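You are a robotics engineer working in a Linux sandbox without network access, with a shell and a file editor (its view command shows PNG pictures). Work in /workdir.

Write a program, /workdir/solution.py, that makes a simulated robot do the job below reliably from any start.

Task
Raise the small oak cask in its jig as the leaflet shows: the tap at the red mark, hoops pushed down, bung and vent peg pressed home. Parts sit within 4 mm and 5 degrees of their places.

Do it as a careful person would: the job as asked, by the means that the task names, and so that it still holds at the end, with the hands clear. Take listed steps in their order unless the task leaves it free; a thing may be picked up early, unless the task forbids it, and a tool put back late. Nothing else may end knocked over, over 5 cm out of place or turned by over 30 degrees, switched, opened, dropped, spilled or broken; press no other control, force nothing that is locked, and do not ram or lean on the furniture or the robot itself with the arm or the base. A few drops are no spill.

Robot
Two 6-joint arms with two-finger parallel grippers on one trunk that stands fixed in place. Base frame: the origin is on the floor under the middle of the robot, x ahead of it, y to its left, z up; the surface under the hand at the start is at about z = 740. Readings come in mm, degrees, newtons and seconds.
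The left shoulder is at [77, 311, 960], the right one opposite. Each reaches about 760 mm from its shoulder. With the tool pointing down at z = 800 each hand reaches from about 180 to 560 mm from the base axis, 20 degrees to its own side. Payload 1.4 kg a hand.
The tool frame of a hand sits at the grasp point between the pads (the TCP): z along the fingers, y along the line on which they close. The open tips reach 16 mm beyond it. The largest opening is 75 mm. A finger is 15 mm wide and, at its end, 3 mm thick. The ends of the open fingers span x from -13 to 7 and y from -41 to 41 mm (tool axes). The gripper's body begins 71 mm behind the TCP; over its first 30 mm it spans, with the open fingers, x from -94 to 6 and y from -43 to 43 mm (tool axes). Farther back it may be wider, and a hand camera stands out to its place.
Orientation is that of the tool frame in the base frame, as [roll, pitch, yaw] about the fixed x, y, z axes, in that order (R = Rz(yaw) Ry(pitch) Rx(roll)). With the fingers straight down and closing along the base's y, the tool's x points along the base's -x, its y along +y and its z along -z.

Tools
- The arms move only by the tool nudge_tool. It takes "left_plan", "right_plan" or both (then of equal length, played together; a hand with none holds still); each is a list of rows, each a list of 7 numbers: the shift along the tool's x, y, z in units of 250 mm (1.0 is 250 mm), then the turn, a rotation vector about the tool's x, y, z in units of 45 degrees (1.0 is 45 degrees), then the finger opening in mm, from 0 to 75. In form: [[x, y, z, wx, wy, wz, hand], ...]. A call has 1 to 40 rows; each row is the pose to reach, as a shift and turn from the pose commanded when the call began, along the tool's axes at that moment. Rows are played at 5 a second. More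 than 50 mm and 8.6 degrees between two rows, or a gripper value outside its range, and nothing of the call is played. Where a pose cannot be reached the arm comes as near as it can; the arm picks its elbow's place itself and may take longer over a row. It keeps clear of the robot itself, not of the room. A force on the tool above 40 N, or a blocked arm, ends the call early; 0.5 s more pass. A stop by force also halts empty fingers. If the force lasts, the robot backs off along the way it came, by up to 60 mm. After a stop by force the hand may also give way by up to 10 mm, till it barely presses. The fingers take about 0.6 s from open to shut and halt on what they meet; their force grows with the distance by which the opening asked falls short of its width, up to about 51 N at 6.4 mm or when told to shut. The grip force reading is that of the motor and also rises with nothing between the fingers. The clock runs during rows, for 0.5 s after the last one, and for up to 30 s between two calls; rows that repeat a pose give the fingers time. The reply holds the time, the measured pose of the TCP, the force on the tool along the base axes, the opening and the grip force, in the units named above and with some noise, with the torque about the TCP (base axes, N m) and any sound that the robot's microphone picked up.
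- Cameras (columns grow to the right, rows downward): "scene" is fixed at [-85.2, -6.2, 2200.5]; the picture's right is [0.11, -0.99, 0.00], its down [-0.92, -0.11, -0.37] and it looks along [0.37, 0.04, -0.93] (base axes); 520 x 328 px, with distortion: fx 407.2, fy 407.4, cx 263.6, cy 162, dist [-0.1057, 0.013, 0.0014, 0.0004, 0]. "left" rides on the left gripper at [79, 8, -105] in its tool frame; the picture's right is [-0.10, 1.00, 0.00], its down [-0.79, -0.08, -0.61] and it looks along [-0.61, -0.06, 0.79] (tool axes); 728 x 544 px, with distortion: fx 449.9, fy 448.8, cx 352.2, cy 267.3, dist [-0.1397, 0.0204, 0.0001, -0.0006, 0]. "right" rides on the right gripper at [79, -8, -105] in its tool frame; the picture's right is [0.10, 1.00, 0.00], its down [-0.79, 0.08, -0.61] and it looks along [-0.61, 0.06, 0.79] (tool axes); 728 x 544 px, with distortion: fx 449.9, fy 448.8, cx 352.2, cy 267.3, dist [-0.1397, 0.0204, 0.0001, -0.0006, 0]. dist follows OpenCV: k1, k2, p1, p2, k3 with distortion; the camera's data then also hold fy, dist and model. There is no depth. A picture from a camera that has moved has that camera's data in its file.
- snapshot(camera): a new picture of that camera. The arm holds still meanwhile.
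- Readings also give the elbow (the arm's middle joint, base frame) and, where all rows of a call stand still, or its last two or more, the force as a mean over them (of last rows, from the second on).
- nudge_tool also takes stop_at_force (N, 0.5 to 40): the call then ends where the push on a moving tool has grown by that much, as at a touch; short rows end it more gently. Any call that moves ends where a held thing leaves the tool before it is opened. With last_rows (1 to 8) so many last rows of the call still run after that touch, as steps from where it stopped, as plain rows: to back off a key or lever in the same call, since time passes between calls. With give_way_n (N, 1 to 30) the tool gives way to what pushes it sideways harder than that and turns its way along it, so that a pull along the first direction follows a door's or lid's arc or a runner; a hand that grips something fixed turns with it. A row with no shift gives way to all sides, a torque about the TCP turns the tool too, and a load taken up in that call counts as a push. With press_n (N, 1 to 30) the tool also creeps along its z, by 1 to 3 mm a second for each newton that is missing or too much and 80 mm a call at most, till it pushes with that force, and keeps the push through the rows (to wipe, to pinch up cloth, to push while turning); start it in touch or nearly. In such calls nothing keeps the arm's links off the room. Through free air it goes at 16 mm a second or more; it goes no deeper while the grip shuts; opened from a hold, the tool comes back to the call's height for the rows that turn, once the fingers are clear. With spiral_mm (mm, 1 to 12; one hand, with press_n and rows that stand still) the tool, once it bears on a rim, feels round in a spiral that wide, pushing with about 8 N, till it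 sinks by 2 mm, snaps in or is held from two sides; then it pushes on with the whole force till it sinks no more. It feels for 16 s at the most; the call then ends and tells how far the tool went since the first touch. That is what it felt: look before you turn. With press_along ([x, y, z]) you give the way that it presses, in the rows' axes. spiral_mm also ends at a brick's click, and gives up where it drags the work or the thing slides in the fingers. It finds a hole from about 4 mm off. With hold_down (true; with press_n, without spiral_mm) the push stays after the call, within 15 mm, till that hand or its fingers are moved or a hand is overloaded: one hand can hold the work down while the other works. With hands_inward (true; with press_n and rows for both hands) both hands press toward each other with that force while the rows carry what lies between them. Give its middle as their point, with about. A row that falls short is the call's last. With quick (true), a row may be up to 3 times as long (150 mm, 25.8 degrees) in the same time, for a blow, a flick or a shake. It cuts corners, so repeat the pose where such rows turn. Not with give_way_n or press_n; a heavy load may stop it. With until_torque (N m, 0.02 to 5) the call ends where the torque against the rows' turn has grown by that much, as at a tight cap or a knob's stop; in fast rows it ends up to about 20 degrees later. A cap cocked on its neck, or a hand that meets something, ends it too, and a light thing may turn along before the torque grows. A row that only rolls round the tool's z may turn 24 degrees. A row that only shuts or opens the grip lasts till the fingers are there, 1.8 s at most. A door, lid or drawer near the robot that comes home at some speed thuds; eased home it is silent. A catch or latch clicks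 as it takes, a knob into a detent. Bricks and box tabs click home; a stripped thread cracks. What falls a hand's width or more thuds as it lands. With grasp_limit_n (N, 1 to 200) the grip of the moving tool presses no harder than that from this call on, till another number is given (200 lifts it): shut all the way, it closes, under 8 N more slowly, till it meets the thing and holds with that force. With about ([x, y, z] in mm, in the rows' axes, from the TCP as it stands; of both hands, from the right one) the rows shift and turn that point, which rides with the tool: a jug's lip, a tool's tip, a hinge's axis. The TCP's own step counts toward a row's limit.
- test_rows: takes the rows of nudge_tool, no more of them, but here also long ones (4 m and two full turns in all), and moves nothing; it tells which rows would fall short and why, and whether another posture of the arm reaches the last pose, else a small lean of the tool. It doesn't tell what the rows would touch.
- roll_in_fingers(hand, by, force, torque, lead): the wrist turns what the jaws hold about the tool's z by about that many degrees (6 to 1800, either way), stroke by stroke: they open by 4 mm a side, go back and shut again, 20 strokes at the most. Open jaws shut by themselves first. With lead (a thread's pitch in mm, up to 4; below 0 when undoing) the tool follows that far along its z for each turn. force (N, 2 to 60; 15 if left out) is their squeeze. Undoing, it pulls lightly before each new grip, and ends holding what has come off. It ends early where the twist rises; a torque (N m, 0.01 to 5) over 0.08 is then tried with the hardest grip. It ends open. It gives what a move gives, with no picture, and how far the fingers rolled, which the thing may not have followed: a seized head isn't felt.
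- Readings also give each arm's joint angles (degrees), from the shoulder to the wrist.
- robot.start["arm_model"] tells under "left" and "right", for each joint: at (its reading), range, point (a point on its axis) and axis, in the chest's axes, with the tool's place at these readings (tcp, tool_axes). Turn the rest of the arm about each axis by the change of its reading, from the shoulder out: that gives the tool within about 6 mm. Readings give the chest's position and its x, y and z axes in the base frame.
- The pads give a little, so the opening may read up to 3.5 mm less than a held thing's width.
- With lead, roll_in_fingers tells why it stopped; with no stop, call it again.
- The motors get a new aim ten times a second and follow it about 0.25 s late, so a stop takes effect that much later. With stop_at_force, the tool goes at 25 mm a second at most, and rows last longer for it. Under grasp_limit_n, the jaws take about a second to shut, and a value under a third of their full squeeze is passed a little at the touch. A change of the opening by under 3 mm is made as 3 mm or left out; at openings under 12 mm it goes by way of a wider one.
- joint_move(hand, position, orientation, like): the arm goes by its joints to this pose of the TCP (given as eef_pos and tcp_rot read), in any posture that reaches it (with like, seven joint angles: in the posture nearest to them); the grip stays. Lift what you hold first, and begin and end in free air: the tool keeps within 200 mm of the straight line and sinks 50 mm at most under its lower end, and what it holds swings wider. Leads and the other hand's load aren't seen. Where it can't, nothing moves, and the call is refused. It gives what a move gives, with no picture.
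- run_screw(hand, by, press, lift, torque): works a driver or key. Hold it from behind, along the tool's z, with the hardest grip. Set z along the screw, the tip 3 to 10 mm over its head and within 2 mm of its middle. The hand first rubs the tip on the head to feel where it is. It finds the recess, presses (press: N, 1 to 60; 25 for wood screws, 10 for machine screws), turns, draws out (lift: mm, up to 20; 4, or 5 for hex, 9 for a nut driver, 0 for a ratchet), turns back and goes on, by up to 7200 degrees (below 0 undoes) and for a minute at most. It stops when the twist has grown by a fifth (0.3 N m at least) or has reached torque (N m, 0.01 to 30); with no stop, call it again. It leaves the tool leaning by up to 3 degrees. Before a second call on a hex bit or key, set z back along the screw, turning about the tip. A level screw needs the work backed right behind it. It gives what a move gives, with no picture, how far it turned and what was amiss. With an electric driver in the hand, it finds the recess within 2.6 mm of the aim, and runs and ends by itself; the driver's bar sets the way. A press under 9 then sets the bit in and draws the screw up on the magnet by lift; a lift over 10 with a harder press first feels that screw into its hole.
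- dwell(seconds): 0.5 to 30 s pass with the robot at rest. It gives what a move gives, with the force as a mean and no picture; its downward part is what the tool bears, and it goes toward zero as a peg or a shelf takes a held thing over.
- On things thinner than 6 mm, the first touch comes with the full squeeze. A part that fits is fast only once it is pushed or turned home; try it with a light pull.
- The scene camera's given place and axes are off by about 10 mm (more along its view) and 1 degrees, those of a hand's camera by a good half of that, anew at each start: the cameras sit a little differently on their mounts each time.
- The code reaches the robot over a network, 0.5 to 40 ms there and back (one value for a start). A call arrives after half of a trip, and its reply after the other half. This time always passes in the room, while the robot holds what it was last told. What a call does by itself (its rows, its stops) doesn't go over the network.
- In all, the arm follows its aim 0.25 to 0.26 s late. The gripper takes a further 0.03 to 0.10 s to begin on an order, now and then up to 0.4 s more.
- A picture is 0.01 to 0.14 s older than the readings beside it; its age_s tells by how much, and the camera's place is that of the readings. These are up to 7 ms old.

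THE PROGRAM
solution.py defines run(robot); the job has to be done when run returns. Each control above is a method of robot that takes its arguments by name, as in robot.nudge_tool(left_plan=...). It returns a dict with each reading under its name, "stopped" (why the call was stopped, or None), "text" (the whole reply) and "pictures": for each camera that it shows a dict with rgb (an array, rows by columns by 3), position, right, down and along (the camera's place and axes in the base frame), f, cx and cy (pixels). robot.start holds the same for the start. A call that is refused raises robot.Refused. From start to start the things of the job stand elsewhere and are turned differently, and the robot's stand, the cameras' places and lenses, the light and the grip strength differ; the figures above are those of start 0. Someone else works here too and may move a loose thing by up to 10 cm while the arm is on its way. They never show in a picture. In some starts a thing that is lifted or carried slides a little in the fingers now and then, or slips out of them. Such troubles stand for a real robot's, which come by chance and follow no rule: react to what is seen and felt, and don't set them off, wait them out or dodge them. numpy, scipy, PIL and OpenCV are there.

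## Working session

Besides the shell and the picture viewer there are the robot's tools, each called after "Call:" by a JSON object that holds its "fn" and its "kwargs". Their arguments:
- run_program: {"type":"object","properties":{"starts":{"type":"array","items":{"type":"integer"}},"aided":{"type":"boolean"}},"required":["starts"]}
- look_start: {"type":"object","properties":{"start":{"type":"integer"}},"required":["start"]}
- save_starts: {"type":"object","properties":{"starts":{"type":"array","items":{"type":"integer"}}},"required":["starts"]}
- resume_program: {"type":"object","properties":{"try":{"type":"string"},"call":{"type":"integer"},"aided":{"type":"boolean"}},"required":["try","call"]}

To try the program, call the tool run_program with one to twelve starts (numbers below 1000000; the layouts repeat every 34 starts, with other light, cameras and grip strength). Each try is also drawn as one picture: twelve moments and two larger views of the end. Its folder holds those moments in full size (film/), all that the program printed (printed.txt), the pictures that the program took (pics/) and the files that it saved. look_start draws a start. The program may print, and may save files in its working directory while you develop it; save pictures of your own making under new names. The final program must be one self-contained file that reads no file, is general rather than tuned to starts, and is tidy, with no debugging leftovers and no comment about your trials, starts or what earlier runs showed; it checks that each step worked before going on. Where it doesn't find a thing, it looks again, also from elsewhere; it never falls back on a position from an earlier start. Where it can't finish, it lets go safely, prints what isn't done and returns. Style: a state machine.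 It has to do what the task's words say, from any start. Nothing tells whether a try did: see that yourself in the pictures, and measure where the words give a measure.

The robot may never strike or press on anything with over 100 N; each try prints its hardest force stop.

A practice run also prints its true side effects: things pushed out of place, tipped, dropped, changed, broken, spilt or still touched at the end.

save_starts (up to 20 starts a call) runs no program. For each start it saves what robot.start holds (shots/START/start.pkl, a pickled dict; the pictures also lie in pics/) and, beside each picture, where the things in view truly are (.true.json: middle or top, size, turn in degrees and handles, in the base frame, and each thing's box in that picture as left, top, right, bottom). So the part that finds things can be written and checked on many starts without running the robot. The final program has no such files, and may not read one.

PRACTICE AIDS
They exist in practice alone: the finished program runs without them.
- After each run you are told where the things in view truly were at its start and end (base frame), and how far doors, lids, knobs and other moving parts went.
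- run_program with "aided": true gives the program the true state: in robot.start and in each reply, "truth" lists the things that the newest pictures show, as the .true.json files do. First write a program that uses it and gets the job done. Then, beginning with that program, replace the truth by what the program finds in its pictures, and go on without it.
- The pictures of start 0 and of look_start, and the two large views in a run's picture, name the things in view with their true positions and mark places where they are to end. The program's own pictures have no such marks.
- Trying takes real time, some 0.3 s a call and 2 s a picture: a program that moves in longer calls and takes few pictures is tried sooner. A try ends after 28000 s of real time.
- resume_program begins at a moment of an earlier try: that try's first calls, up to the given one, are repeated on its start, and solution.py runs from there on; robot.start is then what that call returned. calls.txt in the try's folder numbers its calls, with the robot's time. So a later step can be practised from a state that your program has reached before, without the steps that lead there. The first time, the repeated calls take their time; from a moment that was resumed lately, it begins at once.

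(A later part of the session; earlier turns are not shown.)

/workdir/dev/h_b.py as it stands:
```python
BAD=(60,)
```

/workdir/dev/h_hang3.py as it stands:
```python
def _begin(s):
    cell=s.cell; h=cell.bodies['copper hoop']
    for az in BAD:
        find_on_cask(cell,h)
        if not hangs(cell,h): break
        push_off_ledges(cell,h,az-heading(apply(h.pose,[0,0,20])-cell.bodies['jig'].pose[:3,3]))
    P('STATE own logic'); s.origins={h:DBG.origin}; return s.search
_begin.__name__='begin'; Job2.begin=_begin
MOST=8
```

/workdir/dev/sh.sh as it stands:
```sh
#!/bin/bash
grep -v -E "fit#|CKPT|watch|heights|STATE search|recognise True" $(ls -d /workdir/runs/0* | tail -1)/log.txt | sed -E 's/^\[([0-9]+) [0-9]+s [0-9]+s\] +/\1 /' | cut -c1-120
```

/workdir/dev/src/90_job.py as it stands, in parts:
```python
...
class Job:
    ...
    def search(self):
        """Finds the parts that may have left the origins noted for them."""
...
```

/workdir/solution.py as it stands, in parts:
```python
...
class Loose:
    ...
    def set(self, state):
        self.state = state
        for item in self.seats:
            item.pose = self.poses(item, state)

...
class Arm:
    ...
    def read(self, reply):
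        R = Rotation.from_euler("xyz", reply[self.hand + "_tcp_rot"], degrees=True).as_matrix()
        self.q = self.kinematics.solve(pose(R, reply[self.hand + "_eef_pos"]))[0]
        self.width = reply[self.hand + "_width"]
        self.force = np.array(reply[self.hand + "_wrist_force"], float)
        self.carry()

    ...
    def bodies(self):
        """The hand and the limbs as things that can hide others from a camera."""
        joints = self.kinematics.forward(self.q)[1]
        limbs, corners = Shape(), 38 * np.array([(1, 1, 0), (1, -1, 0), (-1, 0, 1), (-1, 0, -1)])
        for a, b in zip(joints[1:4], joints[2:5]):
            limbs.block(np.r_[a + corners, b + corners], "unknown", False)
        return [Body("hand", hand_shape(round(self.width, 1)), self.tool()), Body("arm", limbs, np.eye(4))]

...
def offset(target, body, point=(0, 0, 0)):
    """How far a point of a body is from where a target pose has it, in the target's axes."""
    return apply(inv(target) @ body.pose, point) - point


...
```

Call:
{"fn": "resume_program", "kwargs": {"try": "056_start135", "call": 585, "aided": true}}

```text
start 135: the program ran to its end; ended at 1385 s after 35 calls; force stops 0; side effects: none; picture: runs/063_start135/film.png
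truly, at the start (base frame, mm): tap stave middle [372.0, -48.0, 821.0], turned -99.0 degrees; oak stave middle [377.0, -102.0, 821.0], turned -99.0 degrees; oak stave middle [369.0, -153.0, 821.0], turned -99.0 degrees; oak stave middle [361.0, -205.0, 821.0], turned -99.0 degrees; oak stave middle [352.0, -256.0, 821.0], turned -99.0 degrees; oak stave middle [361.0, 489.0, 821.0], turned -58.0 degrees; oak stave middle [388.0, 445.0, 821.0], turned -58.0 degrees; oak stave middle [417.0, 401.0, 821.0], turned -58.0 degrees; oak stave middle [443.0, 356.0, 821.0], turned -58.0 degrees; oak stave middle [470.0, 312.0, 821.0], turned -58.0 degrees; iron hoop middle [627.0, 263.0, 750.0], turned -79.0 degrees; iron hoop middle [687.0, 437.0, 750.0], turned -94.0 degrees; copper hoop middle [613.0, -275.0, 748.0], turned -94.0 degrees; cask bottom middle [638.0, 59.0, 751.0], turned -74.0 degrees; cask head middle [633.0, -120.0, 750.0], turned -90.0 degrees; rubber bung middle [404.0, -377.0, 761.0], turned -105.0 degrees
truly, at the end (base frame, mm): tap stave middle [416.0, 90.0, 830.0], turned -90.0 degrees; oak stave middle [508.0, 32.0, 830.0], turned 18.0 degrees; oak stave middle [439.0, 126.0, 830.0], turned -126.0 degrees; oak stave middle [550.0, 91.0, 830.0], turned 90.0 degrees; oak stave middle [539.0, 54.0, 830.0], turned 54.0 degrees; oak stave middle [539.0, 127.0, 830.0], turned 126.0 degrees; oak stave middle [508.0, 149.0, 830.0], turned 162.0 degrees; oak stave middle [470.0, 148.0, 830.0], turned -162.0 degrees; oak stave middle [471.0, 32.0, 830.0], turned -18.0 degrees; oak stave middle [439.0, 54.0, 830.0], turned -54.0 degrees; iron hoop middle [490.0, 90.0, 765.0], turned -104.0 degrees; iron hoop middle [687.0, 437.0, 750.0], turned -94.0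 degrees; copper hoop middle [489.0, 90.0, 855.0], turned -57.0 degrees; cask bottom middle [490.0, 90.0, 780.0], turned -90.0 degrees; cask head middle [633.0, -120.0, 750.0], turned -90.0 degrees; rubber bung middle [404.0, -377.0, 761.0], turned -105.0 degrees
```

```bash
cd /workdir/dev; ./sh.sh; echo "BAD=(-150,)" > h_b.py; python build.py dbg.py job.py h_hang.py h_hang3.py h_b.py
```

```text
61 RESUME /workdir/runs/057_start135/ckpt_0061.pkl 771.40
585 STATE begin
591 touch left 3.75 way [-0.6 -7.  -0. ] 24.00
595 tip r 81.9 az 85 z 160.6 copper(486, 94, 893)/0 3000000000
596 tip r 84.0 az 87 z 158.5 copper(486, 94, 893)/0 3000000000
597 tip r 71.5 az 87 z 158.9 copper(485, 89, 893)/0 4001000000
598 tip r 76.7 az 86 z 163.4 copper(485, 90, 893)/0 4000000000
599 STATE own logic
606 STATE push_down
606 touch left 3.53 way [ 8.   0.2 -0. ] 33.00
611 tip r 87.5 az 179 z 120.1 copper(485, 90, 893)/0 4000000000
612 tip r 88.1 az 179 z 115.6 copper(485, 90, 893)/0 4000000000
613 tip r 72.4 az 179 z 113.8 copper(490, 90, 855)/0 0000000000
614 tip r 88.3 az -178 z 118.8 copper(490, 90, 855)/0 0000000000
3120 lines
```

Call:
{"fn": "resume_program", "kwargs": {"try": "056_start135", "call": 585, "aided": true}}

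```text
start 135: the program ran to its end; ended at 1625 s after 123 calls; force stops 0; side effects: none; picture: runs/064_start135/film.png
truly, at the start (base frame, mm): tap stave middle [372.0, -48.0, 821.0], turned -99.0 degrees; oak stave middle [377.0, -102.0, 821.0], turned -99.0 degrees; oak stave middle [369.0, -153.0, 821.0], turned -99.0 degrees; oak stave middle [361.0, -205.0, 821.0], turned -99.0 degrees; oak stave middle [352.0, -256.0, 821.0], turned -99.0 degrees; oak stave middle [361.0, 489.0, 821.0], turned -58.0 degrees; oak stave middle [388.0, 445.0, 821.0], turned -58.0 degrees; oak stave middle [417.0, 401.0, 821.0], turned -58.0 degrees; oak stave middle [443.0, 356.0, 821.0], turned -58.0 degrees; oak stave middle [470.0, 312.0, 821.0], turned -58.0 degrees; iron hoop middle [627.0, 263.0, 750.0], turned -79.0 degrees; iron hoop middle [687.0, 437.0, 750.0], turned -94.0 degrees; copper hoop middle [613.0, -275.0, 748.0], turned -94.0 degrees; cask bottom middle [638.0, 59.0, 751.0], turned -74.0 degrees; cask head middle [633.0, -120.0, 750.0], turned -90.0 degrees; rubber bung middle [404.0, -377.0, 761.0], turned -105.0 degrees
truly, at the end (base frame, mm): tap stave middle [415.0, 90.0, 830.0], turned -91.0 degrees; oak stave middle [508.0, 31.0, 830.0], turned 17.0 degrees; oak stave middle [440.0, 126.0, 830.0], turned -125.0 degrees; oak stave middle [551.0, 91.0, 830.0], turned 90.0 degrees; oak stave middle [539.0, 53.0, 830.0], turned 54.0 degrees; oak stave middle [539.0, 126.0, 830.0], turned 126.0 degrees; oak stave middle [508.0, 149.0, 830.0], turned 161.0 degrees; oak stave middle [470.0, 149.0, 830.0], turned -161.0 degrees; oak stave middle [470.0, 32.0, 830.0], turned -19.0 degrees; oak stave middle [440.0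, 54.0, 830.0], turned -55.0 degrees; iron hoop middle [490.0, 90.0, 765.0], turned -104.0 degrees; iron hoop middle [687.0, 437.0, 750.0], turned -94.0 degrees; copper hoop middle [491.0, 90.0, 855.0], turned -57.0 degrees; cask bottom middle [490.0, 90.0, 780.0], turned -90.0 degrees; cask head middle [633.0, -120.0, 750.0], turned -90.0 degrees; rubber bung middle [404.0, -377.0, 761.0], turned -105.0 degrees
```

```bash
cd /workdir/dev; ./sh.sh; echo "BAD=(60,)" > h_b.py; python build.py dbg.py job.py h_hang.py h_hang3.py h_b.py
```

```text
61 RESUME /workdir/runs/057_start135/ckpt_0061.pkl 771.40
585 STATE begin
591 touch left 4.34 way [ 6.1  3.5 -0. ] 18.00
596 tip r 82.2 az -155 z 159.3 copper(486, 94, 893)/0 3000000000
597 tip r 80.3 az -151 z 162.8 copper(486, 94, 893)/0 3000000000
598 tip r 79.9 az -153 z 155.7 copper(486, 94, 893)/0 3000000000
599 tip r 66.0 az -153 z 156.5 copper(494, 94, 893)/1 0000030000
600 tip r 71.2 az -152 z 159.0 copper(494, 94, 893)/1 0000030000
601 STATE own logic
608 STATE push_down
608 touch left 4.21 way [-4.2 -5.6 -0. ] 33.00
613 tip r 82.3 az 51 z 158.9 copper(494, 94, 893)/1 0000030000
614 tip r 83.1 az 52 z 154.8 copper(494, 94, 893)/1 0000030000
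615 tip r 69.8 az 52 z 155.5 copper(485, 91, 893)/1 4200110000
616 tip r 73.9 az 53 z 156.4 copper(485, 92, 893)/0 4200000000
625 STATE push_down
625 touch left 3.36 way [ 6.2 -3.2 -0. ] 12.00
630 tip r 80.7 az 151 z 161.4 copper(485, 92, 893)/0 4200000000
631 tip r 82.8 az 151 z 161.2 copper(485, 92, 893)/0 4200000000
632 tip r 83.8 az 150 z 154.8 copper(485, 92, 893)/0 4200000000
633 tip r 69.6 az 151 z 155.2 copper(493, 92, 893)/0 1000030000
634 tip r 75.5 az 150 z 157.7 copper(493, 92, 893)/0 1000030000
643 STATE push_down
643 touch left 4.92 way [-5.8 -3.9 -0. ] 33.00
648 tip r 81.1 az 32 z 162.4 copper(493, 92, 893)/0 1000030000
649 tip r 82.8 az 32 z 155.5 copper(493, 92, 893)/0 1000030000
650 tip r 67.7 az 34 z 154.4 copper(482, 90, 893)/0 5200111110
651 tip r 71.8 az 34 z 156.6 copper(483, 91, 893)/0 5300011000
660 STATE push_down
660 touch left 3.56 way [ 6.2  3.2 -0. ] 21.00
665 tip r 81.8 az -155 z 159.0 copper(483, 91, 893)/0 5300011000
666 tip r 83.8 az -156 z 156.0 copper(483, 91, 893)/0 5300011000
667 tip r 70.8 az -157 z 154.3 copper(489, 93, 893)/0 2000012000
668 tip r 74.6 az -156 z 158.1 copper(488, 92, 893)/0 2000012000
677 STATE push_down
677 touch left 3.98 way [ 6.7 -1.9 -0. ] 12.00
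682 tip r 82.2 az 162 z 161.2 copper(488, 92, 893)/0 2000012000
683 tip r 83.5 az 161 z 153.8 copper(488, 92, 893)/0 2000012000
684 tip r 68.5 az 162 z 155.6 copper(495, 92, 893)/1 0000044011
685 tip r 72.9 az 162 z 157.9 copper(494, 92, 893)/1 0000033000
694 STATE push_down
694 touch left 4.82 way [-6.  -3.7 -0. ] 33.00
699 tip r 82.8 az 30 z 159.9 copper(494, 92, 893)/1 0000033000
700 tip r 82.0 az 30 z 155.0 copper(494, 92, 893)/1 0000033000
701 tip r 66.3 az 32 z 151.1 copper(491, 90, 855)/0 0000000000
702 tip r 71.8 az 32 z 157.0 copper(491, 90, 855)/0 0000000000
3120 lines
```

Call:
{"fn": "resume_program", "kwargs": {"try": "056_start135", "call": 585, "aided": true}}

```text
start 135: the program ran to its end; ended at 1389 s after 37 calls; force stops 0; side effects: none; picture: runs/065_start135/film.png
truly, at the start (base frame, mm): tap stave middle [372.0, -48.0, 821.0], turned -99.0 degrees; oak stave middle [377.0, -102.0, 821.0], turned -99.0 degrees; oak stave middle [369.0, -153.0, 821.0], turned -99.0 degrees; oak stave middle [361.0, -205.0, 821.0], turned -99.0 degrees; oak stave middle [352.0, -256.0, 821.0], turned -99.0 degrees; oak stave middle [361.0, 489.0, 821.0], turned -58.0 degrees; oak stave middle [388.0, 445.0, 821.0], turned -58.0 degrees; oak stave middle [417.0, 401.0, 821.0], turned -58.0 degrees; oak stave middle [443.0, 356.0, 821.0], turned -58.0 degrees; oak stave middle [470.0, 312.0, 821.0], turned -58.0 degrees; iron hoop middle [627.0, 263.0, 750.0], turned -79.0 degrees; iron hoop middle [687.0, 437.0, 750.0], turned -94.0 degrees; copper hoop middle [613.0, -275.0, 748.0], turned -94.0 degrees; cask bottom middle [638.0, 59.0, 751.0], turned -74.0 degrees; cask head middle [633.0, -120.0, 750.0], turned -90.0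 degrees; rubber bung middle [404.0, -377.0, 761.0], turned -105.0 degrees
truly, at the end (base frame, mm): tap stave middle [415.0, 90.0, 830.0], turned -90.0 degrees; oak stave middle [508.0, 32.0, 830.0], turned 18.0 degrees; oak stave middle [440.0, 126.0, 830.0], turned -125.0 degrees; oak stave middle [551.0, 91.0, 830.0], turned 90.0 degrees; oak stave middle [539.0, 53.0, 830.0], turned 54.0 degrees; oak stave middle [539.0, 127.0, 830.0], turned 126.0 degrees; oak stave middle [508.0, 149.0, 830.0], turned 161.0 degrees; oak stave middle [470.0, 149.0, 830.0], turned -161.0 degrees; oak stave middle [470.0, 32.0, 830.0], turned -19.0 degrees; oak stave middle [440.0, 54.0, 830.0], turned -54.0 degrees; iron hoop middle [489.0, 90.0, 765.0], turned -104.0 degrees; iron hoop middle [687.0, 437.0, 750.0], turned -94.0 degrees; copper hoop middle [490.0, 90.0, 855.0], turned -54.0 degrees; cask bottom middle [490.0, 90.0, 780.0], turned -90.0 degrees; cask head middle [633.0, -120.0, 750.0], turned -90.0 degrees; rubber bung middle [404.0, -377.0, 761.0], turned -105.0 degrees
```

```bash
cd /workdir/dev; cp final_v12.py ../solution.py; ./sh.sh
```

```text
61 RESUME /workdir/runs/057_start135/ckpt_0061.pkl 771.40
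585 STATE begin
591 touch left 5.04 way [-3.5 -6.1 -0. ] 39.00
595 tip r 78.6 az 60 z 157.6 copper(486, 94, 893)/0 3000000000
596 tip r 80.0 az 60 z 162.3 copper(486, 94, 893)/0 3000000000
597 tip r 81.0 az 61 z 157.5 copper(486, 94, 893)/0 3000000000
598 tip r 67.4 az 60 z 158.4 copper(483, 88, 893)/1 4030011000
599 tip r 70.7 az 62 z 159.3 copper(483, 89, 893)/3 4030000000
600 STATE own logic
608 STATE push_down
608 touch left 4.45 way [ 8.   0.2 -0. ] 45.00
613 tip r 86.7 az -178 z 120.3 copper(483, 89, 893)/3 4030000000
614 tip r 86.2 az 179 z 119.3 copper(483, 89, 893)/3 4030000000
615 tip r 87.4 az -179 z 115.1 copper(483, 89, 893)/3 4030000000
616 tip r 74.1 az 179 z 113.2 copper(490, 90, 855)/0 0100010001
617 tip r 91.4 az 179 z 120.6 copper(490, 90, 855)/0 0000000000
```

```bash
cd /workdir/dev; ls; ls src; grep -n "def push_down" -A45 src/90_job.py; cmp ../solution.py final_v12.py && echo same
```

```text
ba1.py
ba2.py
ba3.py
ba4.py
bafinger.py
build.py
ck.py
core.py
dbg.py
dims.py
e1.py
e2.py
e3.py
e4.py
e5.py
e6.py
e7.py
ed.py
edge0.py
errm.py
errm2.py
exp1.py
exp10.py
exp11.py
exp12.py
exp13.py
exp14.py
exp15.py
exp16.py
exp17.py
exp18.py
exp2.py
exp3.py
exp4.py
exp5.py
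exp6.py
exp7.py
exp8.py
exp9.py
f1.py
f2.py
f3.py
fake.py
final_v12.py
h_b.py
h_bottom.py
h_hang.py
h_hang2.py
h_hang3.py
h_surv.py
jigs.pkl
job.py
lay.py
lg.sh
lib0.py
mem.sh
off.py
probe.py
pv.py
sh.sh
shapes0.py
sheet.py
show.py
src
src_v1
src_v10
src_v11
src_v12
src_v2
src_v3
src_v4
src_v5
src_v6
src_v7
src_v8
src_v9
st.sh
surv.py
t1.py
t10.py
t11.py
t12.py
t13.py
t14.py
t15.py
t16.py
t17.py
t18.py
t19.py
t2.py
t20.py
t21.py
t22.py
t23.py
t24.py
t25.py
t26.py
t27.py
t28.py
t29.py
t3.py
t30.py
t31.py
t32.py
t33.py
t34.py
t35.py
t36.py
t37.py
t38.py
t39.py
t4.py
t40.py
t41.py
t42.py
t43.py
t44.py
t45.py
t46.py
t5.py
t50.py
t51.py
t52.py
t53.py
t54.py
t55.py
t56.py
t57.py
t58.py
t59.py
t6.py
t60.py
t61.py
t62.py
t63.py
t64.py
t65.py
t66.py
t67.py
t68.py
t69.py
t7.py
t70.py
t71.py
t72.py
t73.py
t74.py
t75.py
t76.py
t77.py
t78.py
t79.py
t8.py
t9.py
tc1.pkl
tc2.pkl
tc3.pkl
top.py
vis0.py
world.py
x1.py
10_geom.py
20_kin.py
30_shape.py
35_parts.py
36_parts.py
40_sight.py
50_arm.py
60_cell.py
65_find.py
67_survey.py
70_grasp.py
75_plan.py
80_handle.py
82_fetch.py
85_steps.py
87_top.py
89_search.py
90_job.py
123:    def push_down(self):
124-        """Helps the copper hoop down to its seat, in another way each time."""
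125-        cell, hoop = self.cell, self.remaining()[0]
126-        self.origins[hoop], self.arranged = (None, hoop.pose), self.arranged + 1
127-        stand_upright(cell)
128-        if self.arranged % 2 and offset(cell.bodies["jig"].pose, hoop)[0] < -1:
129-            right_tap_stave(cell, hoop)
130-        else:
131-            push_off_ledges(cell, hoop, (0, 0, 40, 0, 0, -40)[self.arranged // 2 % 6])
132-        return self.search
133-
134-    def press(self):
135-        if not self.move.arm.held:
136-            grasp(self.cell, self.move)
137-        press_home(self.cell, self.move)
138-        self.move.body.stand = self.cell.bodies["jig"]
139-        return self.choose
140-
141-    def recover(self):
142-        """Lifts the hands clear and decides where to go on. A plug in its hole stays there, as it would lift the head."""
143-        if not self.surveyed:
144-            return self.survey
145-        for arm in self.cell.arms.values():
146-            if arm.held and in_hole(self.cell, arm.held):
147-                let_go(arm, self.move.pinch)
148-            back_off(arm)
149-        carrying = self.carrying()
150-        if carrying is None:
151-            return self.choose if self.move and self.cell.snapped and self.move.body.stand else self.search
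152-        if self.setbacks % 3 == 0:
153-            set_aside(self.cell, carrying)
154-            return self.search
155-        if carrying is not self.move:
156-            return self.hand_over
157-        return self.inspect if carrying.body.shape is COPPER else self.place
158-
159-    def search(self):
160-        """Finds the parts that may have left the origins noted for them."""
161-        for body, origin in list(self.origins.items()):
162-            last = body.pose
163-            try:
164-                search(self.cell, body, *origin)
165-            except Exception:
166-                body.pose, body.stand = last, None
167-                raise
168-            if is_home(self.cell, body) and not in_hole(self.cell, body):
same
```

```bash
cd /workdir/dev; sed -n 1,122p src/90_job.py; sed -n 168,260p src/90_job.py
```

```text
# ---------------------------------------------------------------- the job

PLACERS = {"first iron hoop": lay_in_jig, "bottom": lay_in_jig, "copper hoop": fit_copper_hoop,
           "second iron hoop": fit_top_hoop, "head": set_head, "bung": insert_plug, "peg": insert_plug}
PATIENCE = 7


class Job:
    """The state machine. Each state is a method that does one step and returns the next state.

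    survey -> choose -> [arrange | hand_over] -> fetch -> place -> [inspect | push_down | press] -> choose ... -> finish
    A trouble leads to recover, and from there back to the step, to search, or in the end to give_up.
    """

    def __init__(self, robot):
        self.cell = Cell(robot)
        self.surveyed, self.move, self.origins = False, None, {}
        self.fewest, self.setbacks, self.arranged, self.trouble = np.inf, 0, 0, None

    def run(self, state):
        while state:
            try:
                state = state()
            except Exception as trouble:
                self.trouble, self.setbacks = trouble, self.setbacks + 1
                print(f"{state.__name__}: {trouble}")
                state = self.recover if self.setbacks < PATIENCE else self.give_up

    def remaining(self):
        """The parts that are not in place yet, in the leaflet's order."""
        parts = [self.cell.bodies[name] for name in SEATS]
        return [part for part in parts[:2] + self.cell.staves() + parts[2:] if part.stand is not self.cell.bodies["jig"]]

    def carrying(self):
        """The move whose arm has the part in its fingers, if any."""
        moves = filter(None, [self.move, self.move and self.move.lifting])
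        return next((move for move in moves if move.arm.held), None)

    def survey(self):
        with self.cell.wary():
            survey(self.cell)
        self.surveyed = True
        return self.choose

    def choose(self):
        cell, parts = self.cell, self.remaining()
        self.move, self.origins, cell.snapped = None, {}, False
        if len(parts) < self.fewest:
            self.fewest, self.setbacks, self.arranged = len(parts), 0, 0
        if not parts:
            return self.finish
        if hangs(cell, parts[0]) and self.arranged < 2 * PATIENCE:
            return self.push_down
        self.move = plan_move(cell, parts[0], entries(cell, parts[0])) if parts[0].name in SEATS else plan_stave(cell)
        if self.move is None:
            raise Trouble(f"no arm can put the {parts[0].name} in its place")
        body = self.move.body
        self.origins[body] = body.stand, body.pose
        if not ready(self.move.lifting or self.move):
            return self.arrange
        if in_hole(cell, body):
            return self.press
        return self.hand_over if self.move.lifting else self.fetch

    def arrange(self):
        """Turns, shifts or shoves a part that cannot be taken as it lies."""
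        cell, body = self.cell, self.move.body
        self.arranged += 1
        if self.arranged > 2 * PATIENCE:
            raise Trouble(f"the {body.name} cannot be brought within reach")
        turning = body.shape is BOTTOM and plan_turn(cell, body, entries(cell, body))
        if turning:
            square_up(cell, turning)
            return self.choose
        shifting = plan_shift(cell, self.move.lifting or self.move)
        if shifting:
            self.move = shifting
            return self.fetch
        if body.centre()[2] < TABLE + 50:
            shove(cell, body)
        return self.search

    def hand_over(self):
        """Has the other arm pick up a lying stave and hold it out upright."""
        if not self.carrying():
            pick(self.cell, self.move.lifting)
        offer(self.cell, self.move)
        return self.fetch

    def fetch(self):
        pick(self.cell, self.move)
        return self.place

    def place(self):
        cell, body, jig = self.cell, self.move.body, self.cell.bodies["jig"]
        if self.move.spots is not None:
            lay_down(cell, self.move, self.move.spots)
            return self.choose
        if body.name not in SEATS:
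            clear, body.stand = stand_in_slot(cell, self.move), jig
            return self.choose if clear and self.remaining()[0].shape is not COPPER else self.inspect
        PLACERS[body.name](cell, self.move)
        if body.shape in (BUNG, PEG):
            return self.press if self.move.arm.held else self.choose
        body.stand = jig
        return self.choose

    def inspect(self):
        """Looks whether all staves in the jig still stand, and how they lean."""
        carrying = self.carrying()
        if carrying:
            self.cell.park(carrying.arm)
        missing = measure_leans(self.cell)
        if not missing:
            return self.place if carrying else self.choose
        if carrying:
            set_aside(self.cell, carrying)
        self.origins = {stave: (stave.stand, stave.pose) for stave in missing}
        return self.search

            if is_home(self.cell, body) and not in_hole(self.cell, body):
                body.stand = self.cell.bodies["jig"]
            del self.origins[body]
        return self.choose

    def finish(self):
        """Takes both hands clear of the work."""
        for arm in sorted(self.cell.arms.values(), key=lambda arm: -arm.tool()[2, 3]):
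            with suppress(Exception):
                self.cell.park(arm)

    def give_up(self):
        if self.carrying():
            with suppress(Exception):
                set_aside(self.cell, self.carrying())
        undone = ", ".join(part.name for part in self.remaining()) if self.surveyed else "all parts"
        print(f"Giving up: {self.trouble}. Not in place: {undone}.")
        return self.finish


def run(robot):
    job = Job(robot)
    job.run(job.survey)
```

```bash
cd /workdir/dev; diff -r src_v12 src; cat build.py
```

```text
diff -r src_v12/82_fetch.py src/82_fetch.py
45,46c45,49
< def plan_touch(arm, body, wall, slacks, way):
<     """The cheapest pose from which the closed fingers can push a wall along a way: its cost, itself, and their stroke."""
---
> def plan_touch(arm, body, wall, slacks, way, headroom):
>     """The cheapest pose from which the closed fingers can push a wall along a way: its cost, itself, and their stroke.
> 
>     They come down to that pose from above, and keep some headroom along the stroke.
>     """
54c57
<     for share, skip in ((0, []), (1, [body]), (0.5, [body])):
---
>     for share, lift, skip in ((0, 30, []), (1, headroom, [body]), (0.5, headroom, [body])):
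57c60
<         costs += rate(arm, shift(*(share * strokes).T) @ tools, 0, 30, skip, stretch=True)
---
>         costs += rate(arm, shift(*(share * strokes).T) @ tools, 0, lift, skip, stretch=True)
60a64,69
> def best_touch(cell, body, wall, slacks, way, headroom=30):
>     """The arm for which such a push costs least, with that cost, its pose and its stroke."""
>     touches = [(arm, *plan_touch(arm, body, wall, slacks, way, headroom)) for arm in cell.arms.values()]
>     return min(touches, key=lambda touch: touch[1])
> 
> 
76,79c85,87
<                 touches = {arm: plan_touch(arm, body, wall, slacks, way) for arm in cell.arms.values()}
<                 arm = min(touches, key=lambda arm: touches[arm][0])
<                 if np.isfinite(touches[arm][0]):
<                     return way, arm, *touches[arm][1:], down
---
>                 arm, cost, tool, stroke = best_touch(cell, body, wall, slacks, way)
>                 if np.isfinite(cost):
>                     return way, arm, tool, stroke, down
83,85c91,92
< def shove(cell, body):
<     """Moves a part over the table with the closed fingertips."""
<     way, arm, tool, stroke, down = plan_shove(cell, body)
---
> def brush(cell, body, arm, tool, stroke, down, back=6):
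>     """Brings the closed fingertips to a pose beside a part, then through a stroke with a push down (N), a way back and up."""
90,92c97,98
<         arm.ease(raised(tool, share * stroke - 3 * UP), 3.0, down * (0.6 * share * unit(way) - UP), FLANK, 3, 1.6)
<     body.pose = raised(body.pose, way)
<     arm.ease(raised(arm.tool(), 3 * UP - 6 * unit(way)), 5.0, fade=0)
---
>         arm.ease(raised(tool, share * stroke - 3 * UP), 3.0, down * (0.6 * share * unit(stroke) - UP), FLANK, 3, 1.6)
>     arm.ease(raised(arm.tool(), 3 * UP - back * unit(stroke)), 5.0, fade=0)
93a100,106
> 
> 
> def shove(cell, body):
>     """Moves a part over the table with the closed fingertips."""
>     way, *touch = plan_shove(cell, body)
>     brush(cell, body, *touch)
>     body.pose = raised(body.pose, way)
diff -r src_v12/87_top.py src/87_top.py
96,97c96,97
< def check_hoop(cell, hoop):
<     """Makes sure by sight that a hoop is down on its seat."""
---
> def on_seat(cell, hoop, views):
>     """Whether a hoop is seen to be down on its seat. The pictures taken for this are added to the views."""
100c100,101
<         heights = hoop_heights(cell, view_cask(cell, ring(75, SEATS[hoop.name] + 8, 12), elevation), hoop)
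---
>         views.append(view_cask(cell, ring(75, SEATS[hoop.name] + 8, 12), elevation))
>         heights = hoop_heights(cell, views[-1], hoop)
102,103c103,109
<             return
<     raise Trouble(f"the {hoop.name} is not seen on its seat")
---
>             return True
>     return False
> 
> 
> def check_hoop(cell, hoop):
>     if not on_seat(cell, hoop, []):
>         raise Trouble(f"the {hoop.name} is not seen on its seat")
143a150,180
> 
> 
> def round_cask(cell, body):
>     """Whether a body is a hoop at the top of the cask."""
>     x, y, z = offset(cell.bodies["jig"].pose, body)
>     return body.shape in (IRON, COPPER) and np.hypot(x, y) < 30 and z > 90
> 
> 
> def hangs(cell, body):
>     """Whether a body is the copper hoop and has gone over the staves, but not down to its seat."""
>     return body.shape is COPPER and round_cask(cell, body) and offset(cell.bodies["jig"].pose, body)[2] < RIM - 10
> 
> 
> def push_off_ledges(cell, hoop, aside):
>     """Pushes a hanging hoop across the cask, from where it stands out or an angle aside of that, so that it drops."""
>     outward = heading(apply(hoop.pose, [0, 0, 20]) - cell.bodies["jig"].pose[:3, 3]) + aside
>     for azimuth in outward + np.array([0, 30, -30, 60, -60, 90, -90, 135, -135]):
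>         wall = apply(hoop.pose, ring(69.3, 7, 1, azimuth - heading(hoop.pose[:, 0]))[0])
>         arm, cost, tool, stroke = best_touch(cell, hoop, wall, (11,), -ring(7, 0, 1, azimuth)[0])
>         if np.isfinite(cost):
>             return brush(cell, hoop, arm, tool, stroke, 0.5)
>     raise Trouble(f"the fingertips cannot get at the {hoop.name}")
> 
> 
> def right_tap_stave(cell, hoop):
>     """Pushes the tap stave upright below a hanging hoop, which takes its ledge from under the hoop."""
>     stave = next(stave for stave in cell.staves() if stave.shape is TAP_STAVE)
>     arm, cost, tool, stroke = best_touch(cell, stave, apply(stave.pose, [76, 0, 98]), (11,), -8 * stave.pose[:3, 0], 10)
>     if not np.isfinite(cost):
>         raise Trouble("the fingertips cannot get at the tap stave")
>     brush(cell, hoop, arm, tool, stroke, 0.5, norm(stroke) + 4)
diff -r src_v12/89_search.py src/89_search.py
85a86,93
> def find_on_cask(cell, hoop):
>     """Looks from the side for a hoop on its seat or caught above it. Returns whether it is seen."""
>     views, levels = [], cell.bodies["jig"].pose @ shift(0, 0, [125, 145, RIM])
>     with suppress(Trouble):
>         return on_seat(cell, hoop, views) or hoop.shape is COPPER and recognise(cell, views, hoop, list(levels), [])
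>     return False
> 
> 
88a97,98
>     if round_cask(cell, body) and find_on_cask(cell, body):
>         return
diff -r src_v12/90_job.py src/90_job.py
13c13
<     survey -> choose -> [arrange | hand_over] -> fetch -> place -> [inspect | press] -> choose ... -> finish
---
>     survey -> choose -> [arrange | hand_over] -> fetch -> place -> [inspect | push_down | press] -> choose ... -> finish
53a54,55
>         if hangs(cell, parts[0]) and self.arranged < 2 * PATIENCE:
>             return self.push_down
120a123,133
>     def push_down(self):
>         """Helps the copper hoop down to its seat, in another way each time."""
>         cell, hoop = self.cell, self.remaining()[0]
>         self.origins[hoop], self.arranged = (None, hoop.pose), self.arranged + 1
>         stand_upright(cell)
>         if self.arranged % 2 and offset(cell.bodies["jig"].pose, hoop)[0] < -1:
>             right_tap_stave(cell, hoop)
>         else:
>             push_off_ledges(cell, hoop, (0, 0, 40, 0, 0, -40)[self.arranged // 2 % 6])
>         return self.search
> 
138c151
<             return self.choose if self.cell.snapped and self.move.body.stand else self.search
---
>             return self.choose if self.move and self.cell.snapped and self.move.body.stand else self.search
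import glob,sys,os
parts=[f for f in sorted(glob.glob('/workdir/dev/src/*.py'))]
s=''.join(open(f).read() for f in parts)
for x in sys.argv[1:]: s+='\n\n'+open('/workdir/dev/'+x).read()
compile(s,'solution.py','exec'); open('/workdir/solution.py','w').write(s); print(len(s.splitlines()),'lines')
```

```bash
cd /workdir/dev; python - <<'E'
p='src/90_job.py'; s=open(p).read()
a='if self.arranged % 2 and offset(cell.bodies["jig"].pose, hoop)[0] < -1:'
assert a in s
s=s.replace(a,'if self.arranged % 3 and offset(cell.bodies["jig"].pose, hoop)[0] < -1:')
s=s.replace('"""Helps the copper hoop down to its seat, in another way each time."""','"""Helps the copper hoop down to its seat: by the tap stave if it hangs toward that, else by a push on its wall."""')
open(p,'w').write(s)
E
python build.py; cp ../solution.py final_v13.py; rm -rf src_v13; cp -r src src_v13
awk '{ if (length($0)>m) m=length($0) } END {print m}' ../solution.py; awk '{ if (length($0)>m) m=length($0) } END {print m}' final_v12.py
python -m pyflakes ../solution.py 2>&1 | head
python - <<'E'
import ast,re
s=open('/workdir/solution.py').read(); t=ast.parse(s)
names=[n.name for n in ast.walk(t) if isinstance(n,(ast.FunctionDef,ast.ClassDef))]
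for n in set(names):
    if len(re.findall(r'\b'+n+r'\b',s))<2: print('unused',n)
print([l for l in s.splitlines() if re.search(r'\bopen\(|pickle|truth|imwrite|debug',l)])
import importlib.util
sp=importlib.util.spec_from_file_location('s','/workdir/solution.py'); m=importlib.util.module_from_spec(sp); sp.loader.exec_module(m); print('ok')
E
```

```text
2924 lines
134
134
python3.13: No module named pyflakes
[]
ok
```

```bash
cd /workdir/dev; cmp ../solution.py final_v13.py && echo same13; ls /workdir | head -30; ls /workdir/tries 2>/dev/null | tail -5
```

```text
same13
dev
pics
runs
shots
solution.py
start0
```

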